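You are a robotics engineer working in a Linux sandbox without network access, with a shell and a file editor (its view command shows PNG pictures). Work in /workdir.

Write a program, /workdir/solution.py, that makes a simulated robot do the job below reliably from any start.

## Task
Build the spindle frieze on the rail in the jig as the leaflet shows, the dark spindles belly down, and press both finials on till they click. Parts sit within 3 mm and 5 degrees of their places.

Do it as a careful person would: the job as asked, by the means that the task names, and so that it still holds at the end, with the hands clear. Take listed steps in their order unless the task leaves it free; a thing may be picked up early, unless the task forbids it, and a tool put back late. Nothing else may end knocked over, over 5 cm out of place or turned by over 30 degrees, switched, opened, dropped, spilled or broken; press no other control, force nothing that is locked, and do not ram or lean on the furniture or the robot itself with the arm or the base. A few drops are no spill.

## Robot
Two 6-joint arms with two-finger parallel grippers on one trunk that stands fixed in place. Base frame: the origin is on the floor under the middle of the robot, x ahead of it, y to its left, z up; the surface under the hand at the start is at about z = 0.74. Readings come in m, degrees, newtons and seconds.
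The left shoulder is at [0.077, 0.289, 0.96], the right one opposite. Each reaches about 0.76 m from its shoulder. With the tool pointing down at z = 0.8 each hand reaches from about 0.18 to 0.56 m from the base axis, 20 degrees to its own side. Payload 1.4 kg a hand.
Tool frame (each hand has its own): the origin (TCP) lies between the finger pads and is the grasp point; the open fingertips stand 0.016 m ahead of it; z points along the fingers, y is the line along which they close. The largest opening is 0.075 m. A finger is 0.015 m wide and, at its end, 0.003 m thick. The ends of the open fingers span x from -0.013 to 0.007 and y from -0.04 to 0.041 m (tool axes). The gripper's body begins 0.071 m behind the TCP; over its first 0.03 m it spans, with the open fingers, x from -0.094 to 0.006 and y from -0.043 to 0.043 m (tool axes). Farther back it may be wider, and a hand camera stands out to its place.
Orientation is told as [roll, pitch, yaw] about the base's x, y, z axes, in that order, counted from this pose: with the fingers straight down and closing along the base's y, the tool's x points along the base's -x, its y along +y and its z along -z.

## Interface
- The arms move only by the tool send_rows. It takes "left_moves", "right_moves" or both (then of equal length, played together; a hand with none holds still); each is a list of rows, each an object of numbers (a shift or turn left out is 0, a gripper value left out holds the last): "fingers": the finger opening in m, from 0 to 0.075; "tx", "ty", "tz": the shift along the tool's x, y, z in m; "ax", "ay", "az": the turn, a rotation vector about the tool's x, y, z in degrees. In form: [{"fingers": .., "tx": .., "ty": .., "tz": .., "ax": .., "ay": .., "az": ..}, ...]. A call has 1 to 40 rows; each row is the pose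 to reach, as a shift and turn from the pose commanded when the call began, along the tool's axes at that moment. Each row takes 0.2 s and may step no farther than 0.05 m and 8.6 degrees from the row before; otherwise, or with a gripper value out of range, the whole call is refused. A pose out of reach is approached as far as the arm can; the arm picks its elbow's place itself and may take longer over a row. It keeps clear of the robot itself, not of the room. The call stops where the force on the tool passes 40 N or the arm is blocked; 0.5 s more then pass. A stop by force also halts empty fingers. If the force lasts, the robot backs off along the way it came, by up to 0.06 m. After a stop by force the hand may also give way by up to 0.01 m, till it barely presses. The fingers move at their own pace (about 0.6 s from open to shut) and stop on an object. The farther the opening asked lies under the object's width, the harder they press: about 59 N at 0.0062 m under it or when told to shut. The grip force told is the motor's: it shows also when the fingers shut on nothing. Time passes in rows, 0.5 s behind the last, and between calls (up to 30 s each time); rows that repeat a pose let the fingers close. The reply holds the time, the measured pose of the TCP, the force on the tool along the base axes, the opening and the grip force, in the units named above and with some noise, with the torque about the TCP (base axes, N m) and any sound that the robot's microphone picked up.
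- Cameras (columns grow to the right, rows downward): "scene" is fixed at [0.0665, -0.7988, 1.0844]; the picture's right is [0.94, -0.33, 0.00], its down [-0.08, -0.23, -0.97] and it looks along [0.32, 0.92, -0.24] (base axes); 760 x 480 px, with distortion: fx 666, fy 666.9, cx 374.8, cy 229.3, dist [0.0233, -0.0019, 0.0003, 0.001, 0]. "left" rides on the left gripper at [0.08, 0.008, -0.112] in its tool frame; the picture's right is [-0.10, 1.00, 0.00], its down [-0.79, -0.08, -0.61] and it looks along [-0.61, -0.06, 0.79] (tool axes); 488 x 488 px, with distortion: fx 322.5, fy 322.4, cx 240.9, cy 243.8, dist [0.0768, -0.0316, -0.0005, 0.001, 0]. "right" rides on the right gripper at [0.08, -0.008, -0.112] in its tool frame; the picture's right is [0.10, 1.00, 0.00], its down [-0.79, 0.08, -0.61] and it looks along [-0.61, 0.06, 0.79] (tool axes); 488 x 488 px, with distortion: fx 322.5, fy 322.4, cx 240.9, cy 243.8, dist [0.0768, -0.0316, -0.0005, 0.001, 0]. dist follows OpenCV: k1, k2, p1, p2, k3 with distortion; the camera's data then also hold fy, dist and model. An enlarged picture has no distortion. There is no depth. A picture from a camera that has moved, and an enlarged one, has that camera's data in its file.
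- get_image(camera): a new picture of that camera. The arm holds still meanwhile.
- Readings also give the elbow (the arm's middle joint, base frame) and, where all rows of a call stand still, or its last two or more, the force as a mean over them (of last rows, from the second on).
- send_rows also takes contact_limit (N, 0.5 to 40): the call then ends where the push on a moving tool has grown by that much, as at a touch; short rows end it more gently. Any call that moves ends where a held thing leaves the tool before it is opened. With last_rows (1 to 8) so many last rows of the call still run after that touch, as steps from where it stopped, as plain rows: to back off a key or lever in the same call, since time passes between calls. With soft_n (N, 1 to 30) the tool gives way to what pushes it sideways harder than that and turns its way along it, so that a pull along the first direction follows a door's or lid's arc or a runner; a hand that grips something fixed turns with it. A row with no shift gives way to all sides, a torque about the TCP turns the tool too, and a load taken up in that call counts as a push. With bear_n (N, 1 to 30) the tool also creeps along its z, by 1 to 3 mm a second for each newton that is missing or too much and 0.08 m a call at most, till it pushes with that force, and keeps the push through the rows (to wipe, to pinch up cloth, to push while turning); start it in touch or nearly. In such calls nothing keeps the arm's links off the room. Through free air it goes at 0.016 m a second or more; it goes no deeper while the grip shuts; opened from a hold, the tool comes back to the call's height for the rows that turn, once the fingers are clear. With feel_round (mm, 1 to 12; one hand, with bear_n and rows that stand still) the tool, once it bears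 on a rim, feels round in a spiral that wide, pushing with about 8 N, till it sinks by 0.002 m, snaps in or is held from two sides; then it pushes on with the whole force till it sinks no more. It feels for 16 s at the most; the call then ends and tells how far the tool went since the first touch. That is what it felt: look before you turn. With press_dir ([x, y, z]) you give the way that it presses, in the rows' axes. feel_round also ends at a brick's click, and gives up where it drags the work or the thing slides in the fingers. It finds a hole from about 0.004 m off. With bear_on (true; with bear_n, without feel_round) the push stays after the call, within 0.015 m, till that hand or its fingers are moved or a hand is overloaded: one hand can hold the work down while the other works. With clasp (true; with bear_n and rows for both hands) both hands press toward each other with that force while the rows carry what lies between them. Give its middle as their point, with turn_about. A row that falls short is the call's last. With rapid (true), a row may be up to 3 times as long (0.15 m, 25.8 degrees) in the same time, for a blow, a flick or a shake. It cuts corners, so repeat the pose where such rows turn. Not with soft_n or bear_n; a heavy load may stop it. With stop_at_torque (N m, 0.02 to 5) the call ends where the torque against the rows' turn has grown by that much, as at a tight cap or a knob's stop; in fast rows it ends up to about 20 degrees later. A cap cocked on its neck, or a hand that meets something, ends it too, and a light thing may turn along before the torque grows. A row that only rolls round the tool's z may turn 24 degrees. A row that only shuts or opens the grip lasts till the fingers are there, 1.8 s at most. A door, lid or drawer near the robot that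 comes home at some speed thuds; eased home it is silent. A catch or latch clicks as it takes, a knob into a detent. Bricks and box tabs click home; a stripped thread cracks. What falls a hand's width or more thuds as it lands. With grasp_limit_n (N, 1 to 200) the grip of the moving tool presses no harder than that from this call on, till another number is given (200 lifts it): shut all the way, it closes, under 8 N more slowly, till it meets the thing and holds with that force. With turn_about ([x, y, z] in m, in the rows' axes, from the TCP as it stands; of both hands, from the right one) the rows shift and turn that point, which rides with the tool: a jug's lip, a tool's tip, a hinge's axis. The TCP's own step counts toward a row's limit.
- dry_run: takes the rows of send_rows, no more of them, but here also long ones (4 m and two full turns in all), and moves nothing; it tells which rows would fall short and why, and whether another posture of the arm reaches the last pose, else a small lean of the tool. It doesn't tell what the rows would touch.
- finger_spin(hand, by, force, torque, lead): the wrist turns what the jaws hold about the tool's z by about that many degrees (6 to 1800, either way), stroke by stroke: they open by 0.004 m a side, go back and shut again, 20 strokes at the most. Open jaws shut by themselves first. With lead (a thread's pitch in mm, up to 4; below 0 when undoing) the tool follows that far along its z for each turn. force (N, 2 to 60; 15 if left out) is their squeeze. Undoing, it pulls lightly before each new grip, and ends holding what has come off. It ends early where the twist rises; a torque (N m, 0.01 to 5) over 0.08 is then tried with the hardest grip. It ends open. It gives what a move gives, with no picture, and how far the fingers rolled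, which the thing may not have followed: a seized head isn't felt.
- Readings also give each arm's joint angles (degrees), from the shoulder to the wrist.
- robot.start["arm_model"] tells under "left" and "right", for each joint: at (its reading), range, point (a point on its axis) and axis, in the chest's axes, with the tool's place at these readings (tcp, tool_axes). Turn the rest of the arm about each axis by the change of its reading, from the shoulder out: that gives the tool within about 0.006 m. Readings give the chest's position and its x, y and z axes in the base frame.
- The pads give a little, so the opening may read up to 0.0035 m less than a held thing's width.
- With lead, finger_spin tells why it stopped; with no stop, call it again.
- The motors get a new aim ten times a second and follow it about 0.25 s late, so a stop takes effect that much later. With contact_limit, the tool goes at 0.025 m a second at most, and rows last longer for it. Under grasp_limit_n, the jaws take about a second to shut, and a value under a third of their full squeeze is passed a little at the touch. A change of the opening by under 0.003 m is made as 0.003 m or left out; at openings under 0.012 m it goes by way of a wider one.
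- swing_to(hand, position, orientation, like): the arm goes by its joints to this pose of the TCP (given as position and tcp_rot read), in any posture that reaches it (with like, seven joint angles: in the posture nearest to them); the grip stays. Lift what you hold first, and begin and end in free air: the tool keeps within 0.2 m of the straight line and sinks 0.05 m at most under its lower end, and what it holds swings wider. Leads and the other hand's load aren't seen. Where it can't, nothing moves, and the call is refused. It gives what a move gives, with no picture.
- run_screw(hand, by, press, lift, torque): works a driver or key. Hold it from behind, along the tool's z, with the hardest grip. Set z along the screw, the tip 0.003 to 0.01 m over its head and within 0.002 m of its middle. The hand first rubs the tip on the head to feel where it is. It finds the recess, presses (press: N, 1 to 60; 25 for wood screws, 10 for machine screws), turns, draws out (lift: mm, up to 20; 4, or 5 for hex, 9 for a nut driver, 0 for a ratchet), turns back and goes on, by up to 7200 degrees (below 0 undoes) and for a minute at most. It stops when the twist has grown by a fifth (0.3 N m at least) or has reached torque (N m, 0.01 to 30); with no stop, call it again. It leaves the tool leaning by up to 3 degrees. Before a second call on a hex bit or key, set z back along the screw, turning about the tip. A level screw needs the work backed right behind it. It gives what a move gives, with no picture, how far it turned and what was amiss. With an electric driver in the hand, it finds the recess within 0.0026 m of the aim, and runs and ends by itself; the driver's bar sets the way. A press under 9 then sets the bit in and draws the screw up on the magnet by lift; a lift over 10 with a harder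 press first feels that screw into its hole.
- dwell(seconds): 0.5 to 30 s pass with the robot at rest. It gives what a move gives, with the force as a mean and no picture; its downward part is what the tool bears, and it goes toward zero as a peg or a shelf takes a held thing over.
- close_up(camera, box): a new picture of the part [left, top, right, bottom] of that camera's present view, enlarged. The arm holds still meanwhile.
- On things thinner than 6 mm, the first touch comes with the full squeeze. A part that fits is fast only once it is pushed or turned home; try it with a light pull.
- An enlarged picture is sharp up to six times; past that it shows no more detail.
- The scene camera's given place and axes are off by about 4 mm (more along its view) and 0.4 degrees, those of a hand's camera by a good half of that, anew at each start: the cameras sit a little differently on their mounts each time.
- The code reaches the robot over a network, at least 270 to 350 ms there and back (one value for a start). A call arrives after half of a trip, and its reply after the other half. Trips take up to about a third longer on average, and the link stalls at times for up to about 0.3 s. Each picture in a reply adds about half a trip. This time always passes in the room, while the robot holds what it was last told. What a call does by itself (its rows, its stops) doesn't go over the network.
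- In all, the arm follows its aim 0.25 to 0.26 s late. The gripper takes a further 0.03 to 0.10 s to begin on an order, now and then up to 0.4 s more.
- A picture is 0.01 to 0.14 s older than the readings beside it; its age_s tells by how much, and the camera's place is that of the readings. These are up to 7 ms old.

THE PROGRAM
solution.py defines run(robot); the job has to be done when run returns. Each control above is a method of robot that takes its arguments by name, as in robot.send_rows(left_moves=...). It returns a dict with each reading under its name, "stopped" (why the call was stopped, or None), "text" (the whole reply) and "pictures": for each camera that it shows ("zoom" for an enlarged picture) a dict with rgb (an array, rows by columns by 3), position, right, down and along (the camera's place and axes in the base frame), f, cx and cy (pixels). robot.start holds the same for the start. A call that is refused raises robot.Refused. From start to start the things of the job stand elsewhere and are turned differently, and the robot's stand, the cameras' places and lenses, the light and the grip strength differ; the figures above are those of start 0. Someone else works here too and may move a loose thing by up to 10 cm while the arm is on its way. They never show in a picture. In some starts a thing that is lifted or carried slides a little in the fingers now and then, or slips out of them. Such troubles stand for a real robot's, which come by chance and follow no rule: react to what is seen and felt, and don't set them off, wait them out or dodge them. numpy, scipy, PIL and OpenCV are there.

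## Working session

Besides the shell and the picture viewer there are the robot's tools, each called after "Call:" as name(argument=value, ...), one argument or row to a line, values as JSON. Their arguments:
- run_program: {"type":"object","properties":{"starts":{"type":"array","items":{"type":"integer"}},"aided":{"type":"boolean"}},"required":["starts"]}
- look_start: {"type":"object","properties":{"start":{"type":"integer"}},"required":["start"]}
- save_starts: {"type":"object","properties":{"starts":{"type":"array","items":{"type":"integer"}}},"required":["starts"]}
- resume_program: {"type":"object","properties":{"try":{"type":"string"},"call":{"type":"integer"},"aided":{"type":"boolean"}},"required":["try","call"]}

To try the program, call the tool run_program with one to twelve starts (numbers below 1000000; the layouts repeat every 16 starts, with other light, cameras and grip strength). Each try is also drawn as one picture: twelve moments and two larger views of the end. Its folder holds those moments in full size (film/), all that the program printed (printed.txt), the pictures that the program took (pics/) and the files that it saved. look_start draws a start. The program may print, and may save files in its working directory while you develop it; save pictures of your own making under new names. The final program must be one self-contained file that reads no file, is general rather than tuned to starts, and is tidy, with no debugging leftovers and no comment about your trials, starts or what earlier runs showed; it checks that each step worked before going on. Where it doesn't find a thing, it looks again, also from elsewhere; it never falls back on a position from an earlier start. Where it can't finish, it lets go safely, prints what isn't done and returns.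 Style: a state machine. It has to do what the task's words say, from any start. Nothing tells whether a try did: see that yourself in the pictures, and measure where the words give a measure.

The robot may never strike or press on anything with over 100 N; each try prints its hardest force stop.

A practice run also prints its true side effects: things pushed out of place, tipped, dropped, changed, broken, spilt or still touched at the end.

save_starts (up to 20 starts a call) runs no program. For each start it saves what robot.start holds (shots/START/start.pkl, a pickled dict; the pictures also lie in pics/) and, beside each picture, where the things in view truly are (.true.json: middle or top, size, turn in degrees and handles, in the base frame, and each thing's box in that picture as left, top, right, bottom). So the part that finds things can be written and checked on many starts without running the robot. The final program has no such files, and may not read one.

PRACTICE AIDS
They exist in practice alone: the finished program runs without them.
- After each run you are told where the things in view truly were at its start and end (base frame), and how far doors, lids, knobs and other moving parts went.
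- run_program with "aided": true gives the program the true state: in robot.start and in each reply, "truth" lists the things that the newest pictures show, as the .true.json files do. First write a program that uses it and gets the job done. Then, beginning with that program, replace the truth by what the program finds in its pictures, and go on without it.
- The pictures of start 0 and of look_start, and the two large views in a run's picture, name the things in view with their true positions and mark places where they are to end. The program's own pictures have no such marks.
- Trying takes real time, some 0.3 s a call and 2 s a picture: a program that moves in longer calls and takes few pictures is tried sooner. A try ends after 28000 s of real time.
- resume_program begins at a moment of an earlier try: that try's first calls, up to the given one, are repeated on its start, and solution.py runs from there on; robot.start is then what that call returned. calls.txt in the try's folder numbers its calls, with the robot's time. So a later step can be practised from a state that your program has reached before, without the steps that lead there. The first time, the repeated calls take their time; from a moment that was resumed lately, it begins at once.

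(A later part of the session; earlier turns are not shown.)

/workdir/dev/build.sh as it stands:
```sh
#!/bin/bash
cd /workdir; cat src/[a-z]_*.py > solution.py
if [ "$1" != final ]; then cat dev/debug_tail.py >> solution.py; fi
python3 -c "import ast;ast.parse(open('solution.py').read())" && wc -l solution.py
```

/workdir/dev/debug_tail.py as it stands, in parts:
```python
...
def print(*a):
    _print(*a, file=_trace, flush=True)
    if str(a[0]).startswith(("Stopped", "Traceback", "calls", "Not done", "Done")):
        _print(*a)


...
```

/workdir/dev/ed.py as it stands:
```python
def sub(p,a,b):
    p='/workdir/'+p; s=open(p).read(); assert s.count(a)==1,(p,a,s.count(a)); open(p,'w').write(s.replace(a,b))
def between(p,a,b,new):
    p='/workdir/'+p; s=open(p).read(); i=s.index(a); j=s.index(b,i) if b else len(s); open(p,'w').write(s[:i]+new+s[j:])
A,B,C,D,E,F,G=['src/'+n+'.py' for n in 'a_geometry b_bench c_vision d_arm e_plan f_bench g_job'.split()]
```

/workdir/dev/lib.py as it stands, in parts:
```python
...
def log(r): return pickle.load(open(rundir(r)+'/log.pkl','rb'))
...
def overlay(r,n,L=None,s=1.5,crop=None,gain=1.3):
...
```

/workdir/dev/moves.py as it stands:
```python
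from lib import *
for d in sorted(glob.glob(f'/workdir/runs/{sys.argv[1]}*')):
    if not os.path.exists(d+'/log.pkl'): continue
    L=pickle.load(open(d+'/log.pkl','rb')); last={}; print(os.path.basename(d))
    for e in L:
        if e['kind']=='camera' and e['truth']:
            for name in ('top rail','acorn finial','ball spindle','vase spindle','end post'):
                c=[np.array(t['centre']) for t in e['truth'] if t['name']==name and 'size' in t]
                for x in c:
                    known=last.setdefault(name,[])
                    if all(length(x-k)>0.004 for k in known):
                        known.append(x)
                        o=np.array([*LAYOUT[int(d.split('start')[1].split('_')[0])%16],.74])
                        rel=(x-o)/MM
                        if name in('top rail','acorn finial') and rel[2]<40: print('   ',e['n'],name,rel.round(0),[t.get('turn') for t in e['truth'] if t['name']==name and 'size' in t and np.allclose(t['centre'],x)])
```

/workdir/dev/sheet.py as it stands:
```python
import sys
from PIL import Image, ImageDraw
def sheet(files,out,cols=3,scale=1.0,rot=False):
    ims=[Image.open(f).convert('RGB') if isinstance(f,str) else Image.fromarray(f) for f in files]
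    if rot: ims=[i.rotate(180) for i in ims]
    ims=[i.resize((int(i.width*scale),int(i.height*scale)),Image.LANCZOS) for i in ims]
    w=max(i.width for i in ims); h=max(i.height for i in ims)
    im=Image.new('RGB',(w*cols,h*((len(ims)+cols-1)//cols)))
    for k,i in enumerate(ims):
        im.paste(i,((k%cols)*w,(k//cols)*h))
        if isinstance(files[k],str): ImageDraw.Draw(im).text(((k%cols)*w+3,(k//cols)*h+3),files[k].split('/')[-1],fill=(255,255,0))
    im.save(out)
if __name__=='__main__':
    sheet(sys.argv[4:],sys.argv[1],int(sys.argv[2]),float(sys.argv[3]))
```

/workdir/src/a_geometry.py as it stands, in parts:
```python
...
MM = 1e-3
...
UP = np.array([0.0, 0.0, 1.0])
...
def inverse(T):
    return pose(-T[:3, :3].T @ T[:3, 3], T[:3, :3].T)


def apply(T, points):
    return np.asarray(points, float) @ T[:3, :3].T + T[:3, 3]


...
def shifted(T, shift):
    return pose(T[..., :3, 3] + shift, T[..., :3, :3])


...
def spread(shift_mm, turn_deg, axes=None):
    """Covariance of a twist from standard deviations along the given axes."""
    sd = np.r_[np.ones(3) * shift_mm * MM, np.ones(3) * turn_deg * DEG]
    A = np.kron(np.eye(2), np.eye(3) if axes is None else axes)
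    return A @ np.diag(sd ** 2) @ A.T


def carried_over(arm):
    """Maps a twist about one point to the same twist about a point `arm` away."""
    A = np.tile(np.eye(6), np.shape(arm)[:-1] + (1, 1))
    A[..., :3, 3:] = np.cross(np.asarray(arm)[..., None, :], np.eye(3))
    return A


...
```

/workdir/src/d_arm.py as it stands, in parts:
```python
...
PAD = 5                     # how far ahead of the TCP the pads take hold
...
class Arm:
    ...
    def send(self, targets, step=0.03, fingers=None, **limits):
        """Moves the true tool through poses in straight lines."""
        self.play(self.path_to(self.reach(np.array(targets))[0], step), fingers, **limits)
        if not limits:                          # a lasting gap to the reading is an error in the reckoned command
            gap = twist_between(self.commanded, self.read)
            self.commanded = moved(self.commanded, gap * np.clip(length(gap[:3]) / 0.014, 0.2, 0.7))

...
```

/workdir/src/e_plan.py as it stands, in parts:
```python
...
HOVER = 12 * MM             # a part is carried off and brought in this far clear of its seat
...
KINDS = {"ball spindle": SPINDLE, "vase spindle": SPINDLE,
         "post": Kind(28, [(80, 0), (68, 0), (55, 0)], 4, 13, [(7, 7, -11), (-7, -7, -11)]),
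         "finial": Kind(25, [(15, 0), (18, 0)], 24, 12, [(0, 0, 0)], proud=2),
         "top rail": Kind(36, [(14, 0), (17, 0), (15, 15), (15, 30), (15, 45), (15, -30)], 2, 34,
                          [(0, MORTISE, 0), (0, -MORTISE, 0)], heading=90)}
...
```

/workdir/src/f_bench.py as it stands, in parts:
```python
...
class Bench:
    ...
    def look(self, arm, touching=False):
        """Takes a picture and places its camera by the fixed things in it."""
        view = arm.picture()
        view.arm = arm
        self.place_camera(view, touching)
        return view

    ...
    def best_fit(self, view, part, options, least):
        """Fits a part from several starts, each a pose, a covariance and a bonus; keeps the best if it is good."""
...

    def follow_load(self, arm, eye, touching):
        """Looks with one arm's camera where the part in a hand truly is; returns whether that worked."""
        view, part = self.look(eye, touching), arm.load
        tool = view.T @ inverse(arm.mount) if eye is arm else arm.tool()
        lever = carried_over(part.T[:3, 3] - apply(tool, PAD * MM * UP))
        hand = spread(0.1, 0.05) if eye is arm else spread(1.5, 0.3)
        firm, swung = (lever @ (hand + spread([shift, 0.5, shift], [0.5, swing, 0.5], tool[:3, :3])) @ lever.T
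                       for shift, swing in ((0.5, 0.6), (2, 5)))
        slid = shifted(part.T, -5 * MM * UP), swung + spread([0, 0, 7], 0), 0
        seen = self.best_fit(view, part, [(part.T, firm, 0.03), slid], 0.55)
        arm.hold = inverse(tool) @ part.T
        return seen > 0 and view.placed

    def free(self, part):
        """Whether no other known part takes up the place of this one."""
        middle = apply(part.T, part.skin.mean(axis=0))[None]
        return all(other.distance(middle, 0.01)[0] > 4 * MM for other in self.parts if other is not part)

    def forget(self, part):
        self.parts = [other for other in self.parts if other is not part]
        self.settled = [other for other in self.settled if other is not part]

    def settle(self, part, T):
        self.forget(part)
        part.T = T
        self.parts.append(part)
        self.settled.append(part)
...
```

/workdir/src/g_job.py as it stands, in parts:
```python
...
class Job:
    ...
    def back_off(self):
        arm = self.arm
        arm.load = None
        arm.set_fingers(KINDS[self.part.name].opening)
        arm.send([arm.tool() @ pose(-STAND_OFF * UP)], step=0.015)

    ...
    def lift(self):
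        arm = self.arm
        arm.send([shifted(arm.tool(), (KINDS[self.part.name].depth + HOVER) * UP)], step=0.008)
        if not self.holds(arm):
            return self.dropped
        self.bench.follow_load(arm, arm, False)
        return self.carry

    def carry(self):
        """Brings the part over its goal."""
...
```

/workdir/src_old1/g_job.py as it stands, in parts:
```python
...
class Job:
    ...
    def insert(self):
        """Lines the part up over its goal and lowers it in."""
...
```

```bash
cd /workdir; python3 dev/odd.py 013; cd dev; python3 t27.py 013 2>&1 | tail -30; cat t27.py
```

```text
013_start19 DONE ['calls 339 real 648 cpu 104'] approaches 13 unplaced 0 
     jump@115 vase [4.0, 0.8, 0.0, 0.4, -2.1] 
     jump@216 top [-1.4, 0.1, -4.6, -0.1, 0.2] 
     jump@261 finial [-4.1, -4.0, 0.1, -4.1, 4.9]
013_start20 DONE ['calls 354 real 695 cpu 111'] approaches 12 unplaced 0 
     jump@54 ball [4.2, -2.6, 0.1, -1.4, -2.4] 
     jump@180 post [0.3, 1.6, -4.0, 1.0, -0.2] 
     HUNT@202 
     jump@205 top [381.0, -66.6, 740.0, -0.0, -0.0] 
     relower2@240(top rail +0 | right 35 72) 
     relower3@258(top rail +0 | right 35 72)
013_start23 DONE ['calls 326 real 622 cpu 96'] approaches 13 unplaced 0 
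     jump@246 finial [4.9, -0.4, -0.3, -0.0, -0.0]
013_start24 DONE ['calls 332 real 639 cpu 101'] approaches 13 unplaced 0 
     jump@183 post [-0.6, -0.1, -21.0, 0.5, 0.6] 
     HUNT@280
013_start26 DONE ['calls 313 real 608 cpu 96'] approaches 12 unplaced 2 
     jump@232 finial [4.7, -0.7, -0.2, 0.0, -0.0]
013_start27 DONE ['calls 330 real 674 cpu 104'] approaches 13 unplaced 0 
     HUNT@199 
     jump@203 top [231.4, 77.0, 740.0, 0.0, -0.0] 
     relower2@240(top rail +0 | left 0 -79)
013_start31 DONE ['calls 342 real 639 cpu 104'] approaches 13 unplaced 0 
     [call 209: {'stopped': 'stopped in row 6 (right hand): the held thing left the tool; the commanded pose is now 
     DROPPED@209(top rail +0 | right 35 82) 
     MISSING@211(top rail +0 | right 35 82) 
     HUNT@216 
     jump@221 top [375.9, -24.5, 739.9, -0.0, -0.0] 
     jump@263 finial [5.0, 0.1, 0.1, 0.0, -0.0]
013_start32 DONE ['calls 415 real 780 cpu 134'] approaches 13 unplaced 0 
     relower2@211(top rail +0 | left 15 -84) 
     relower3@225(top rail +0 | left 15 -84) 
     relower4@235(top rail +0 | left 15 -84) 
     relower5@247(top rail +0 | left 15 -84) 
     relower6@261(top rail +0 | left 15 -84) 
     TAKE_BACK@268(top rail +0 | left 15 -84) 
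     relower7@277(top rail +0 | left 15 -84) 
     jump@332 finial [5.1, -0.8, -0.4, 0.1, -0.0]
013_start33 DONE ['calls 292 real 579 cpu 89'] approaches 12 unplaced 0 
     jump@141 post [-0.3, -0.1, -3.9, -0.1, -0.0]
013_start37 DONE ['calls 341 real 640 cpu 98'] approaches 14 unplaced 3 
     jump@151 post [0.2, 0.6, -7.0, 0.8, -0.0] 
     jump@210 post [0.9, 0.1, -20.0, 0.1, 0.5] 
     jump@266 finial [5.0, -0.6, -0.5, 0.1, -0.0]
013_start38 DONE ['calls 350 real 669 cpu 105'] approaches 14 unplaced 0 
     MISSING@305(finial -156 | right 20 15) 
     HUNT@305
013_start45 DONE ['calls 283 real 586 cpu 88'] approaches 12 unplaced 0 
     jump@118 vase [-8.5, 8.8, 0.0, 5.9, 5.7] 
     relower2@122(vase spindle +52 | left 20 -15)
start19
   vase spindle 113->115 d [-2.49 -0.07  1.37] width 17.4->17.4
   finial 259->261 d [ 3.07 -0.09 -2.72] width 24.6->23.4
start20
   ball spindle 52->54 d [-2.66  0.36  0.21] width 17.3->17.3
   post 178->180 d [ 1.06 -0.8   3.22] width 27.2->27.2
start23
   ball spindle 26->28 d [-1.99 -0.66  0.12] width 17.1->17.1
   finial 255->257 d [-1.98  4.37  1.53] width 23.8->23.8
start24
start26
   finial 241->243 d [-2.09  3.29  2.27] width 23.4->23.4
start27
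   finial 264->266 d [-0.35  4.54  0.37] width 23.7->23.7
start31
   finial 270->272 d [-1.56  4.54  1.28] width 23.7->23.6
start32
   finial 343->345 d [-2.03  3.59  2.75] width 23.7->23.7
start33
   post 139->141 d [ 2.17 -0.66  3.67] width 27.2->27.3
start37
   post 149->151 d [3.24 0.38 5.5 ] width 27.4->27.4
   finial 271->273 d [-1.75  4.3   1.81] width 24.8->24.8
start38
   post 222->224 d [ 0.21  2.43 -0.72] width 27.2->27.2
start45
   vase spindle 116->118 d [ 5.63  0.13 -2.32] width 17.0->17.0
from lib import *
# truth-based slides: pose of the held part's middle in the tool frame over time
for r in sorted(glob.glob('/workdir/runs/'+sys.argv[1]+'*')):
    L=pickle.load(open(r+'/log.pkl','rb')); prev=None; out=[]
    for e in L:
        if e['kind']=='camera': cam=e
        if e['kind']=='state': prev=None
        if e['kind']=='locate' and e['held'] and e['err'] is not None and cam['placed']:
            mid={"post":60,"finial":18,"top rail":11}.get(e['name'],50)
            true=apply(e['T'],mid*MM*UP)-e['err']*MM; p=apply(cam['mount']@inverse(cam['T']),true)/MM
            if prev is not None and length(p-prev[0])>2: out.append(f"{e['name']} {prev[1]}->{e['n']} d {p-prev[0]} width {prev[2]/MM:.1f}->{cam['opening']/MM:.1f}")
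            prev=(p,e['n'],cam['opening'])
    print(r[-7:],*out,sep='\n   ')
```

```bash
cd /workdir/dev; python3 moves.py 013 | grep -v "^    [0-9] "; cd ..; sed -n '/^APPROACH.*top rail/,/^APPROACH.*finial/p' runs/013_start32/trace.txt | cut -c1-150 | head -120
```

```text
013_start19
013_start20
013_start23
013_start24
013_start26
013_start27
013_start31
    213 top rail [-134.  -23.   11.] [None]
013_start32
    281 top rail [-121.   34.   32.] [None]
    283 top rail [-121.   34.   21.] [None]
013_start33
013_start37
013_start38
    305 acorn finial [   4. -270.   38.] [None]
013_start45
APPROACH 174 top rail at +0 mm along the rail | left tilt 15 heading -84
    fit 176 l top rail [1.0] moved [-0.7 -0.2  0.5  0.   0.   0.1] err [-0.6 -0.3  0.5]
    fit 178 l top rail [1.0] moved [-0.2 -0.1  0.4  0.   0.   0.1] err [-0.9 -0.4  0.9]
    fit 180 l top rail [1.0] moved [-0.  -0.   0.2 -0.   0.   0. ] err [-0.9 -0.4  1.1]
    fit 182 l top rail [1.0] moved [-0.1 -0.   0.2 -0.   0.   0. ] err [-1.  -0.4  1.3]
    fit 184 l top rail [1.0] moved [ 0.1  0.  -0.  -0.  -0.  -0. ] err [-0.9 -0.4  1.3]
    fit 186 l top rail [1.0] moved [ 0.1  0.   0.  -0.  -0.  -0. ] err [-0.8 -0.4  1.3]
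CLOSE 186 
LIFT 187 width 35.7
    fit 189 l top rail [1.0, 1.0] moved [-1.2 -0.1 -0.2 -0.  -0.  -0. ] err [ 0.1 -1.   1.4]
CARRY 189 
ALIGN 190 
    fit 193 r top rail [0.96, 0.96] moved [-0.5  1.1 -0.4  0.1  0.8 -0.2] err [ 2.2  1.4 -1.4]
      misfit 1.5 up 8.0 lean 0.7
    fit 195 r top rail [0.98, 0.99] moved [ 0.5  1.  -0.2  0.1  0.1  0.3] err [ 2.   1.6 -1.2]
      misfit 1.6 up -1.4 lean 0.8
    fit 197 r top rail [0.99, 0.99] moved [ 0.5  0.8 -0.1 -0.   0.1  0.1] err [ 1.8  0.8 -0.7]
      misfit 1.8 up -2.3 lean 0.4
    fit 199 r top rail [1.0, 1.0] moved [ 0.2 -0.3  0.3 -0.1 -0.  -0.1] err [ 1.9  1.6 -0.6]
      misfit 1.4 up 1.7 lean 0.2
    fit 201 r top rail [0.99, 0.99] moved [ 0.  -0.1 -0.3  0.   0.  -0. ] err [ 2.1  0.8 -0.9]
      misfit 0.7 up 0.2 lean 0.2
LOWER 201 
    fit 203 r top rail [0.92, 0.91] moved [-0.9 -0.  -0.   0.1  0.2  0.1] err [ 1.7  1.4 -0.6]
      misfit 1.8 up 28.1 lean 0.4
    fit 205 r top rail [0.97, 0.97] moved [-0.2  0.2  0.2 -0.1 -0.2 -0. ] err [ 1.2  1.6 -1.2]
      misfit 1.2 up 21.3 lean 0.4
    fit 207 r top rail [0.96, 0.95] moved [-0.6  0.4  1.6 -1.6 -0.  -0. ] err [ 0.8  3.9 -0.4]
      misfit 2.7 up 22.6 lean 2.6
ALIGN 208 
    fit 209 r top rail [0.98, 0.98] moved [ 0.7 -0.9 -1.3  0.3 -0.   0.3] err [ 1.4  0.9 -0.3]
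      misfit 1.4 up 2.0 lean 0.2
    fit 211 r top rail [0.97, 0.99] moved [-0.1 -0.2 -0.3  0.1  0.  -0.1] err [ 1.8  1.5 -1.1]
      misfit 0.7 up -0.3 lean 0.3
LOWER 211 
    fit 213 r top rail [0.94, 0.94] moved [-0.6 -0.2  0.1 -0.   0.1  0. ] err [ 0.2  0.8 -0.1]
      misfit 2.2 up 28.5 lean 0.6
    fit 215 r top rail [0.98, 0.99] moved [-0.4 -0.  -0.1  0.1 -0.1 -0.1] err [ 0.3  1.3 -0.3]
      misfit 1.2 up 19.0 lean 0.3
    fit 217 r top rail [0.96, 0.96] moved [-0.4  0.   0.7 -0.1 -0.1 -0.1] err [ 0.6  1.8 -0.9]
      misfit 1.5 up 11.1 lean 0.4
    fit 219 r top rail [0.98, 0.99] moved [ 0.1  1.   1.9 -0.4 -0.2 -0.1] err [ 0.   3.  -0.8]
      misfit 2.9 up 13.2 lean 1.7
ALIGN 220 
    fit 221 r top rail [0.98, 0.97] moved [ 0.9 -0.3 -2.1  0.5  0.3  0.4] err [ 1.1  1.7 -0.2]
      misfit 2.1 up -0.9 lean 0.4
    fit 223 r top rail [0.99, 0.99] moved [ 0.2 -0.2 -0.7 -0.  -0.  -0.1] err [ 1.5  1.1 -0.7]
      misfit 0.9 up -2.4 lean 0.4
    fit 225 r top rail [0.99, 0.99] moved [ 0.4  0.1 -0.2 -0.1 -0.  -0.1] err [ 1.7  1.1 -0.8]
      misfit 0.5 up -2.2 lean 0.3
LOWER 225 
    fit 227 r top rail [0.93, 0.93] moved [ 0.4  0.3  0.4 -0.  -0.  -0. ] err [ 1.7  1.6 -1. ]
      misfit 0.5 up 29.1 lean 0.1
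    fit 229 r top rail [0.98, 0.98] moved [-1.2 -0.   0.  -0.2 -0.1  0. ] err [-0.   1.8 -0.7]
      misfit 4.2 up 22.0 lean 1.0
    fit 231 r top rail [0.95, 0.95] moved [-0.2 -1.9  2.  -0.2 -0.  -0. ] err [ 1.   0.4 -0.3]
      misfit 7.9 up 22.3 lean 2.1
ALIGN 232 
    fit 233 r top rail [0.98, 0.98] moved [ 0.1  1.1 -1.5  0.   0.2  0. ] err [ 0.8  2.  -0.2]
      misfit 2.5 up 1.1 lean 0.3
    fit 235 r top rail [1.0, 1.0] moved [ 0.3  0.4 -0.2  0.   0.   0. ] err [ 0.9  1.9 -0.6]
      misfit 0.3 up 1.7 lean 0.2
LOWER 235 
    fit 237 r top rail [0.96, 0.96] moved [ 0.6  0.6  0.   0.  -0.1  0.1] err [ 0.7  1.3 -1.3]
      misfit 0.6 up 30.1 lean 0.3
    fit 239 r top rail [0.98, 0.98] moved [-0.8 -0.6  0.5 -0.1 -0.  -0.1] err [ 0.   1.9 -0.4]
      misfit 0.7 up 21.8 lean 0.3
    fit 241 r top rail [0.97, 0.97] moved [-0.2 -0.9  1.9 -0.1 -0.1 -0.3] err [ 0.7  1.2 -0.8]
      misfit 1.2 up 21.5 lean 1.0
ALIGN 242 
    fit 243 r top rail [0.99, 1.0] moved [-0.1  0.  -2.3  0.4  0.3  0.1] err [ 1.   1.  -0.2]
      misfit 2.0 up -1.1 lean 0.4
    fit 245 r top rail [0.98, 0.98] moved [-0.2  0.  -0.7  0.1 -0.   0. ] err [ 1.5  2.1 -0.3]
      misfit 1.2 up -2.9 lean 0.2
    fit 247 r top rail [0.99, 0.99] moved [ 0.2 -0.   0.6 -0.1 -0.1 -0. ] err [ 1.7  2.  -0.4]
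      misfit 0.9 up 1.0 lean 0.3
LOWER 247 
    fit 249 r top rail [0.96, 0.96] moved [ 0.6  1.  -0.2  0.1 -0.1  0.2] err [ 0.6  1.9 -0.8]
      misfit 1.7 up 29.6 lean 0.3
    fit 251 r top rail [0.96, 0.97] moved [-0.3  0.8 -0.3 -0.   0.1  0.1] err [ 0.   2.  -0.4]
      misfit 1.7 up 19.3 lean 0.4
    fit 253 r top rail [0.97, 0.97] moved [ 0.4  0.9 -0.2 -0.2  0.  -0.1] err [ 0.   3.5 -1.3]
      misfit 1.7 up 10.1 lean 0.3
    fit 255 r top rail [0.98, 0.97] moved [ 0.3 -0.3  1.6 -0.2 -0.4 -0.2] err [ 0.5  2.7 -2. ]
      misfit 2.3 up 9.7 lean 1.0
ALIGN 256 
    fit 257 r top rail [1.0, 1.0] moved [ 0.1 -0.6 -0.7  0.4  0.4  0.3] err [ 1.1  2.1 -0.3]
      misfit 2.6 up 2.9 lean 0.5
    fit 259 r top rail [0.97, 0.97] moved [-0.9 -1.2 -0.7  0.1 -0.1 -0.3] err [ 1.4  2.1 -0.9]
      misfit 2.0 up -2.8 lean 0.5
    fit 261 r top rail [0.97, 0.97] moved [-0.4 -0.6  0.  -0.1  0.1 -0.1] err [ 1.   2.2 -0.6]
      misfit 0.8 up 0.7 lean 0.2
LOWER 261 
    fit 263 r top rail [0.97, 0.97] moved [ 1.5  1.8 -0.3  0.  -0.1  0.3] err [ 0.9  1.6 -0.9]
      misfit 2.9 up 28.8 lean 0.4
    fit 265 r top rail [0.97, 0.97] moved [-0.6 -0.3  0.9 -0.1  0.1 -0.1] err [ 0.8  1.2 -0.6]
      misfit 0.9 up 21.7 lean 0.2
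    fit 267 r top rail [0.98, 0.98] moved [ 0.2 -0.9  2.1  0.  -0.2 -0.2] err [ 1.3  1.3 -0.9]
      misfit 1.2 up 21.7 lean 0.9
TAKE_BACK 268 
CARRY 268 
ALIGN 270 
    fit 273 r top rail [0.89, 0.89] moved [ 0.3  0.6 -2.2  0.4  0.3 -0.1] err [ 1.   1.6 -0.3]
      misfit 3.3 up 7.0 lean 0.4
    fit 275 r top rail [0.95, 0.95] moved [ 0.   0.   0.1 -0.  -0.   0. ] err [ 0.7  1.1 -0.3]
      misfit 1.4 up 1.0 lean 0.4
    fit 277 r top rail [0.95, 0.94] moved [-0.4 -0.1 -0.4  0.   0.  -0. ] err [ 0.1  1.4 -0.2]
      misfit 0.8 up -1.6 lean 0.2
LOWER 277 
    fit 279 r top rail [0.96, 0.96] moved [ 0.6 -0.   0.  -0.1 -0.1 -0.1] err [ 0.3  1.9 -0.5]
      misfit 1.4 up 29.9 lean 0.3
    fit 281 r top rail [0.94, 0.93] moved [-0.8 -0.8  0.6 -0.2  0.2 -0.2] err [0.1 0.6 0.2]
      misfit 1.9 up 20.6 lean 0.3
    fit 283 r top rail [0.94, 0.94] moved [ 0.3 -0.  -0.3 -0.  -0.1 -0.1] err [0.5 1.  0.1]
      misfit 1.5 up 9.5 lean 0.4
    fit 285 r top rail [0.96, 0.96] moved [ 0.   0.2 -0.3  0.3 -0.4  0.1] err [ 0.8  1.8 -0.2]
      misfit 0.4 up -1.6 lean 0.5
RELEASE 285 
CHECK 287 
    fit 290 l top rail [0.99, 1.0] moved [-0.  -1.9 -0.5 -0.1  0.3  0.2] err [ 0.9 -0.1 -0.7]
```

```bash
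cd /workdir; for d in runs/012_* runs/013_*; do echo -n "$(basename $d) "; awk '/^APPROACH/{top=($3=="top"); if(top) printf "%s %s/%s: ", $11,$13,$15} top&&/^ALIGN/{al=1} top&&al&&/fit/{l=$0} top&&/^LOWER/{if(!done){sub(/.*err/,"",l); printf "%s", l}; done=1; printf " L"} top&&done&&/misfit/&&prev~/fit/{ } {prev=$1} END{print ""}' $d/trace.txt; done; python3 - <<'E'
import sys; sys.path.insert(0,'dev')
from lib import *
L=log('013_start32')
sheet([overlay('013_start32',n,L,s=1.6,crop=(0,0,488,330)) for n in (201,207,219,241)],'pics/a.png',2)
E
```

```text
012_start1 | tilt/heading:       misfit 1.0 up -2.1 lean 0.3 L
012_start12 | tilt/heading:       misfit 1.4 up -2.3 lean 0.4 L
012_start14 | tilt/heading:       misfit 0.8 up -1.5 lean 0.2 L
012_start2 | tilt/heading:       misfit 0.9 up 0.4 lean 0.4 L
012_start29 | tilt/heading:       misfit 1.0 up -1.3 lean 0.3 L
012_start5 | tilt/heading:       misfit 1.2 up -0.5 lean 0.4 L
012_start6 | tilt/heading:       misfit 1.0 up -1.2 lean 0.4 L
012_start9 | tilt/heading:       misfit 0.9 up 0.7 lean 0.2 L
013_start19 | tilt/heading:       misfit 1.4 up -1.0 lean 0.2 L
013_start20 | tilt/heading:       misfit 1.0 up -0.5 lean 0.3 L L L
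013_start23 | tilt/heading:       misfit 1.0 up -1.4 lean 0.2 L
013_start24 | tilt/heading:       misfit 0.8 up -0.8 lean 0.3 L
013_start26 | tilt/heading:       misfit 1.7 up -2.1 lean 0.4 L
013_start27 | tilt/heading:       misfit 1.0 up -1.3 lean 0.4 L L
013_start31 | tilt/heading: | tilt/heading:       misfit 0.7 up 2.5 lean 0.3 L
013_start32 | tilt/heading:       misfit 0.7 up 0.2 lean 0.2 L L L L L L L| tilt/heading:  L
013_start33 | tilt/heading:       misfit 1.4 up -1.5 lean 0.3 L
013_start37 | tilt/heading:       misfit 0.7 up -2.4 lean 0.4 L
013_start38 | tilt/heading:       misfit 1.0 up -2.4 lean 0.3 L
013_start45 | tilt/heading:       misfit 0.9 up -1.3 lean 0.1 L
```

View /workdir/pics/a.png

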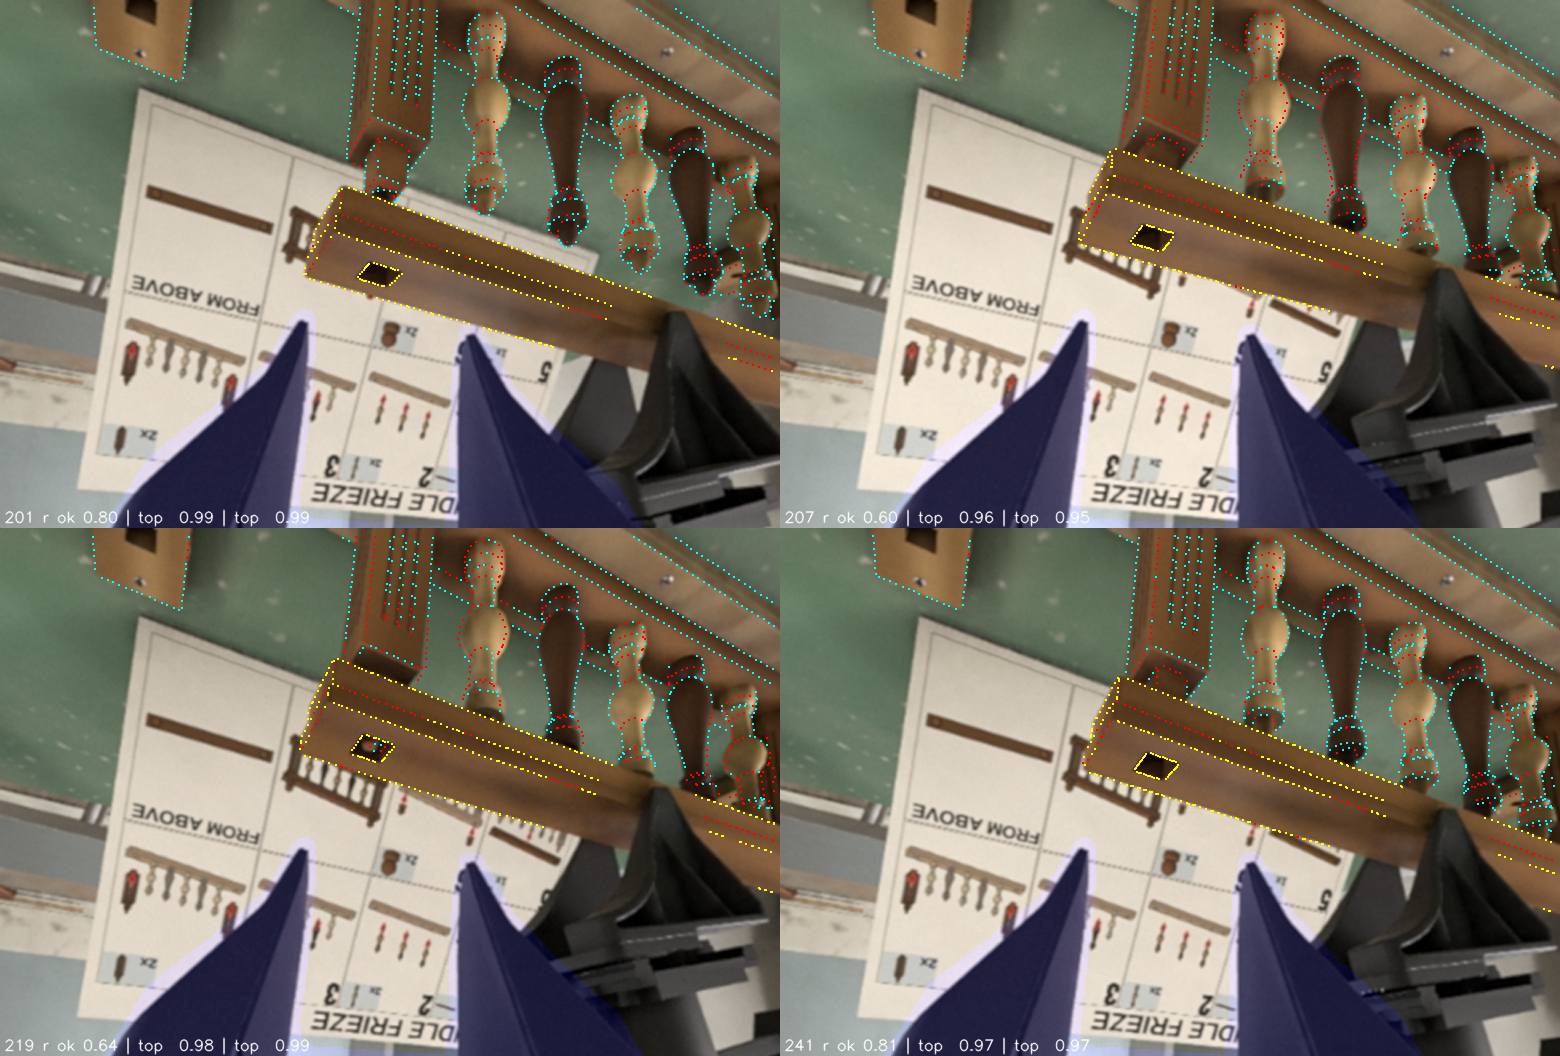

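```bash
cd /workdir; python3 - <<'E'
import sys; sys.path.insert(0,'dev')
from lib import *
for r,a,b in (('013_start31',203,213),('013_start24',178,186),('013_start37',206,211),('013_start45',113,119)):
    L=log(r); print(r)
    for e in L:
        if a<=e['n']<=b and e['kind']=='call' and e['name']=='send_rows':
            x=e['reply']; k=[k for k in e['kw'] if k.endswith('moves')][0]; h=k[:-6]
            print('  ',e['n'],x['t'],h,len(e['kw'][k]),x[h+'_position'],x[h+'_grip_width'],x[h+'_grip_force'],x['stopped'],x.get('heard'))
        if a<=e['n']<=b and e['kind']=='locate': print('      loc',e['n'],e['name'],round(e['score'],2),e['err'])
E
sed -n '/^APPROACH.*top rail/,/^HUNT/p' runs/013_start31/trace.txt | tail -22| cut -c1-200
```

```text
013_start31
      loc 203 top rail 1.0 [-0.46  1.69 -0.26]
   204 376.9 right 3 [0.3796, -0.0203, 0.7636] 0.0532 0.0 None None
      loc 205 top rail 1.0 [-0.49  1.55 -0.23]
   206 379.3 right 3 [0.3793, -0.0203, 0.7632] 0.0532 0.1 None None
      loc 207 top rail 1.0 [-0.49  1.62 -0.23]
   208 382.0 right 3 [0.3793, -0.0205, 0.7629] 0.0355 58.6 None None
   209 383.8 right 8 [0.3791, -0.0214, 0.8046] 0.0 45.2 stopped in row 6 (right hand): the held thing left the tool; the commanded pose is now the measured one None
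   210 385.7 right 3 [0.3791, -0.0216, 0.8042] 0.0526 0.1 None None
   211 387.5 right 5 [0.3765, -0.0485, 0.8408] 0.0526 0.0 None None
   212 391.3 right 14 [0.4283, -0.1301, 0.9945] 0.0526 0.2 None None
      loc 213 ball spindle 0.99 [-0.05  0.45  0.11]
      loc 213 ball spindle 0.99 [-0.11  0.46  0.07]
      loc 213 ball spindle 0.95 [-0.05  0.04  0.2 ]
      loc 213 ball spindle 0.97 [-0.69 -0.49  1.07]
      loc 213 ball spindle 0.85 [-0.33  0.23  0.3 ]
      loc 213 ball spindle 0.89 [-0.55 -0.08  0.52]
      loc 213 vase spindle 0.99 [ 0.14  0.41 -0.04]
      loc 213 vase spindle 0.97 [ 1.49  1.31 -2.61]
      loc 213 vase spindle 0.91 [ 0.16  0.15 -0.37]
      loc 213 vase spindle 0.94 [ 1.38  1.58 -1.31]
      loc 213 post 0.76 [ 0.21  0.13 -0.12]
      loc 213 post 0.78 [ 0.85  1.22 -0.69]
      loc 213 post 0.96 [ 0.26 -0.13 -0.29]
      loc 213 post 0.96 [ 0.53 -0.13 -0.51]
013_start24
      loc 178 post 0.94 [ 0.15  0.03 -0.25]
   179 334.8 right 3 [0.5481, -0.1757, 0.8457] 0.0451 0.0 None None
      loc 180 post 0.91 [0.3  0.06 0.45]
   181 337.3 right 3 [0.548, -0.1752, 0.8457] 0.0273 50.9 None None
   182 339.4 right 6 [0.5475, -0.1751, 0.8691] 0.0271 51.0 None None
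      loc 183 post 0.56 [-0.25  0.46 20.39]
      loc 183 post 0.86 [-0.33  0.56 -0.24]
   184 344.1 right 14 [0.4563, -0.0586, 0.9069] 0.0271 50.8 None None
      loc 185 post 0.92 [0.55 0.82 0.85]
      loc 185 post 0.96 [ 0.58  0.82 -0.16]
   186 346.7 right 4 [0.455, -0.0586, 0.8998] 0.0271 51.6 None None
013_start37
   206 373.5 right 6 [0.5499, -0.2213, 0.8516] 0.0454 0.1 None None
      loc 207 post 0.91 [0.41 0.07 0.43]
   208 376.0 right 3 [0.55, -0.2218, 0.8511] 0.0274 53.5 None None
   209 378.0 right 6 [0.5488, -0.2214, 0.8743] 0.027 53.1 None None
      loc 210 post 0.57 [-0.13  0.28 19.76]
      loc 210 post 0.87 [0.28 0.37 0.07]
   211 382.5 right 13 [0.4555, -0.1026, 0.9117] 0.027 53.3 None None
013_start45
   113 227.8 left 3 [0.4575, -0.052, 0.8835] 0.017 55.8 None None
      loc 114 vase spindle 0.89 [ 0.21 -1.12 -1.01]
      loc 114 vase spindle 0.76 [-0.16 -0.65 -1.26]
   115 231.0 left 5 [0.458, -0.0521, 0.8787] 0.017 55.4 None None
      loc 116 vase spindle 0.9 [ 0.16 -1.16 -1.05]
      loc 116 vase spindle 0.89 [ 0.45 -1.45 -1.49]
   117 234.3 left 5 [0.4633, -0.0576, 0.8767] 0.017 56.0 None None
      loc 118 vase spindle 0.63 [ 3.51 -4.73 -1.33]
      loc 118 vase spindle 0.9 [ 0.89 -2.01 -0.95]
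   119 237.6 left 6 [0.4577, -0.0517, 0.8855] 0.017 56.0 None None
    fit 338 r ball spindle [0.92, 0.94] moved [ 0.  -0.   0.3 -0.2 -0.3  0. ] err [-1.3  0.1  0.3]
      misfit 0.1 up 0.3 lean 0.3
    fit 338 r ball spindle [0.83, 0.89] moved [-0.5 -0.2  0.6 -0.2 -0.2 -0. ] err [-0.6 -0.   0.6]
      misfit 0.5 up 0.6 lean 0.3
    fit 338 r vase spindle [0.93, 0.95] moved [ 0.   0.5  0.2 -0.   0.  -0. ] err [0.  0.5 0.2]
      misfit 0.5 up 0.2 lean 0.0
    fit 338 r vase spindle [0.93, 0.92] moved [ 0.1  0.3  0.4  0.1  0.1 -0. ] err [-0.8  0.2  0.4]
      misfit 0.3 up 0.4 lean 0.1
    fit 338 r post [0.68, 0.71] moved [ 0.3 -0.   0.2 -0.   0.  -0.2] err [-0.7  0.   0.2]
      misfit 0.3 up 0.2 lean 0.2
    fit 338 r post [0.97, 0.97] moved [ 0.1 -0.1 -0.1  0.  -0.1 -0. ] err [-1.  -0.2 -0.1]
      misfit 0.1 up -0.1 lean 0.1
    fit 338 r top rail [0.96, 0.96] moved [ 0.3  0.3 -0.3 -0.   0.1  0. ] err [-0.7  0.3 -0.3]
      misfit 0.5 up -0.3 lean 0.1
    fit 338 r finial [1.0, 1.0] moved [-0.1  0.1  0.3 -0.  -0.  -0. ] err [-1.1  0.1 -0.7]
      misfit 0.2 up 0.3 lean 0.0
    fit 338 r finial [0.78, 0.48] moved [ 0.1 -0.1  0.2  0.   0.  -0. ] err [-0.9 -0.1 -0.8]
      misfit 0.2 up 0.2 lean 0.0
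CHOOSE 341 
FINISH 341 
Done: the frieze is built.
calls 342 real 639 cpu 104
```

```bash
cd /workdir/dev; python3 - <<'E'
from ed import *
between(F,'    def follow_load','    def free(','''    def follow_load(self, arm, eye, touching):
        """Looks where the part in a hand truly is, with that hand's camera and then with the eye's if that is another.

        Returns whether that worked.
        """
        view, part = self.look(arm, touching), arm.load
        tool = view.T @ inverse(arm.mount)

        def doubt(shift, turning):
            lever = carried_over(part.T[:3, 3] - apply(tool, PAD * MM * UP))
            return lever @ spread(shift, turning, tool[:3, :3]) @ lever.T

        def held_or_slid(hand):
            slid = hand + doubt([2, 0.5, 2], [0.5, 5, 0.5]) + spread([0, 0, 7], 0)
            return [(part.T, hand + doubt(0.5, [0.5, 0.6, 0.5]), 0.03), (shifted(part.T, -5 * MM * UP), slid, 0)]

        seen = self.best_fit(view, part, held_or_slid(0), 0.55) > 0 and view.placed
        if eye is not arm:
            view = self.look(eye, touching)
            between_pads = [(part.T, doubt([1.5, 0.25, 1.5], [0.1, 0.4, 0.1]), 0)]
            options = between_pads if seen else held_or_slid(doubt(1.5, 0.3))
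            seen = self.best_fit(view, part, options, 0.55) > 0 and view.placed
        arm.hold = inverse(tool) @ part.T
        return seen

''')
sub(G,'''        self.bench.follow_load(arm, arm, False)
        return self.carry
''','''        self.bench.follow_load(arm, arm, False)
        slid = self.part.T[2, 3] - self.origin[2, 3] < depth + 2 * MM
        return self.take_back if slid else self.carry
''')
sub(G,'''        arm = self.arm
        arm.send([shifted(arm.tool(), (KINDS[self.part.name].depth + HOVER) * UP)], step=0.008)
''','''        """Draws the part straight up; one that stays behind is put down for a better grip."""
        arm, depth = self.arm, KINDS[self.part.name].depth
        arm.send([shifted(arm.tool(), (depth + HOVER) * UP)], step=0.008)
''')
E
cat resume.py; ./build.sh; python3 resume.py 013_start32 174
```

```text
# usage: resume.py RUN CALL [experiment.py]  -> builds solution.py that resumes from that state
import sys,pickle,zlib,base64,glob,subprocess
L=pickle.load(open(sorted(glob.glob(f'/workdir/runs/{sys.argv[1]}*'))[0]+'/log.pkl','rb'))
S=[e for e in L if e['kind']=='state']; print('states at',[e['n'] for e in S])
s=[e for e in S if e['n']==int(sys.argv[2])][-1]; start=[e for e in L if e['kind']=='start'][0]['start']
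subprocess.run(['/workdir/dev/build.sh'])
with open('/workdir/solution.py','a') as f:
    f.write('\n_RESUME = %r\n'%base64.b64encode(zlib.compress(pickle.dumps((start,s)))))
    if len(sys.argv)>3: f.write(open(sys.argv[3]).read())
1730 solution.py
1730 solution.py
states at [18, 45, 65, 83, 103, 121, 151, 169, 174, 293, 298, 329, 360, 375, 396, 409, 414]
```

Call:
resume_program(
  try="013_start32",
  call=174,
  aided=true,
)

```text
start 32: the program ran to its end; ended at 612 s after 181 calls; force stops 0; side effects: none; picture: runs/014_start32/film.png
truly, at the start (base frame, m): top rail middle [0.291, 0.031, 0.751], turned 96.0 degrees; ball spindle middle [0.345, 0.265, 0.81], turned -90.0 degrees; vase spindle middle [0.29, 0.265, 0.81], turned -90.0 degrees; ball spindle middle [0.4, 0.265, 0.81], turned -90.0 degrees; vase spindle middle [0.455, 0.265, 0.81], turned -90.0 degrees; ball spindle middle [0.51, 0.265, 0.81], turned -90.0 degrees; end post middle [0.435, -0.275, 0.82], turned -90.0 degrees; end post middle [0.5, -0.275, 0.82], turned -90.0 degrees; acorn finial middle [0.309, -0.281, 0.778], turned -87.0 degrees; acorn finial middle [0.38, -0.269, 0.778], turned -103.0 degrees; bottom rail middle [0.41, -0.005, 0.763], turned -90.0 degrees; lift crank wheel middle [0.28, 0.71, 1.017], turned to -0.0 degrees (shut 0.0, open 2880.0); leaflet middle [0.666, -0.064, 0.873], turned -88.0 degrees; lift brake lever middle [0.459, 0.765, 0.805], turned to -0.0 degrees (shut 0.0, open 25.0)
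truly, at the end (base frame, m): top rail middle [0.41, -0.005, 0.885], turned 90.0 degrees; ball spindle middle [0.41, -0.109, 0.824], turned -120.0 degrees; vase spindle middle [0.41, -0.057, 0.824], turned -120.0 degrees; ball spindle middle [0.41, -0.005, 0.824], turned -135.0 degrees; vase spindle middle [0.409, 0.047, 0.824], turned -135.0 degrees; ball spindle middle [0.41, 0.099, 0.824], turned -120.0 degrees; end post middle [0.41, 0.151, 0.834], turned 0.0 degrees; end post middle [0.41, -0.161, 0.834], turned 0.0 degrees; acorn finial middle [0.41, 0.151, 0.915], turned -55.0 degrees; acorn finial middle [0.41, -0.161, 0.915], turned -90.0 degrees; brass lever middle [0.288, -0.515, 0.755], turned -90.0 degrees; steel lever middle [0.345, -0.515, 0.755], turned -90.0 degrees; copper lever middle [0.401, -0.515, 0.755], turned -90.0 degrees; lift crank wheel middle [0.28, 0.71, 1.017], turned to -0.0 degrees (shut 0.0, open 2880.0); dead bolt middle [0.475, -0.494, 0.748], turned -90.0 degrees; latch bolt middle [0.535, -0.5, 0.747], turned -90.0 degrees
truly, parts that move: lift crank wheel turns from 0 (shut) to 2880 (open) degrees: -0 at the start, -0 to -0 on the way, -0 at the end; lift brake lever turns from 0 (shut) to 25 (open) degrees: -0 at the start, -0 to -0 on the way, -0 at the end
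Done: the frieze is built.
calls 355 real 247 cpu 54
```

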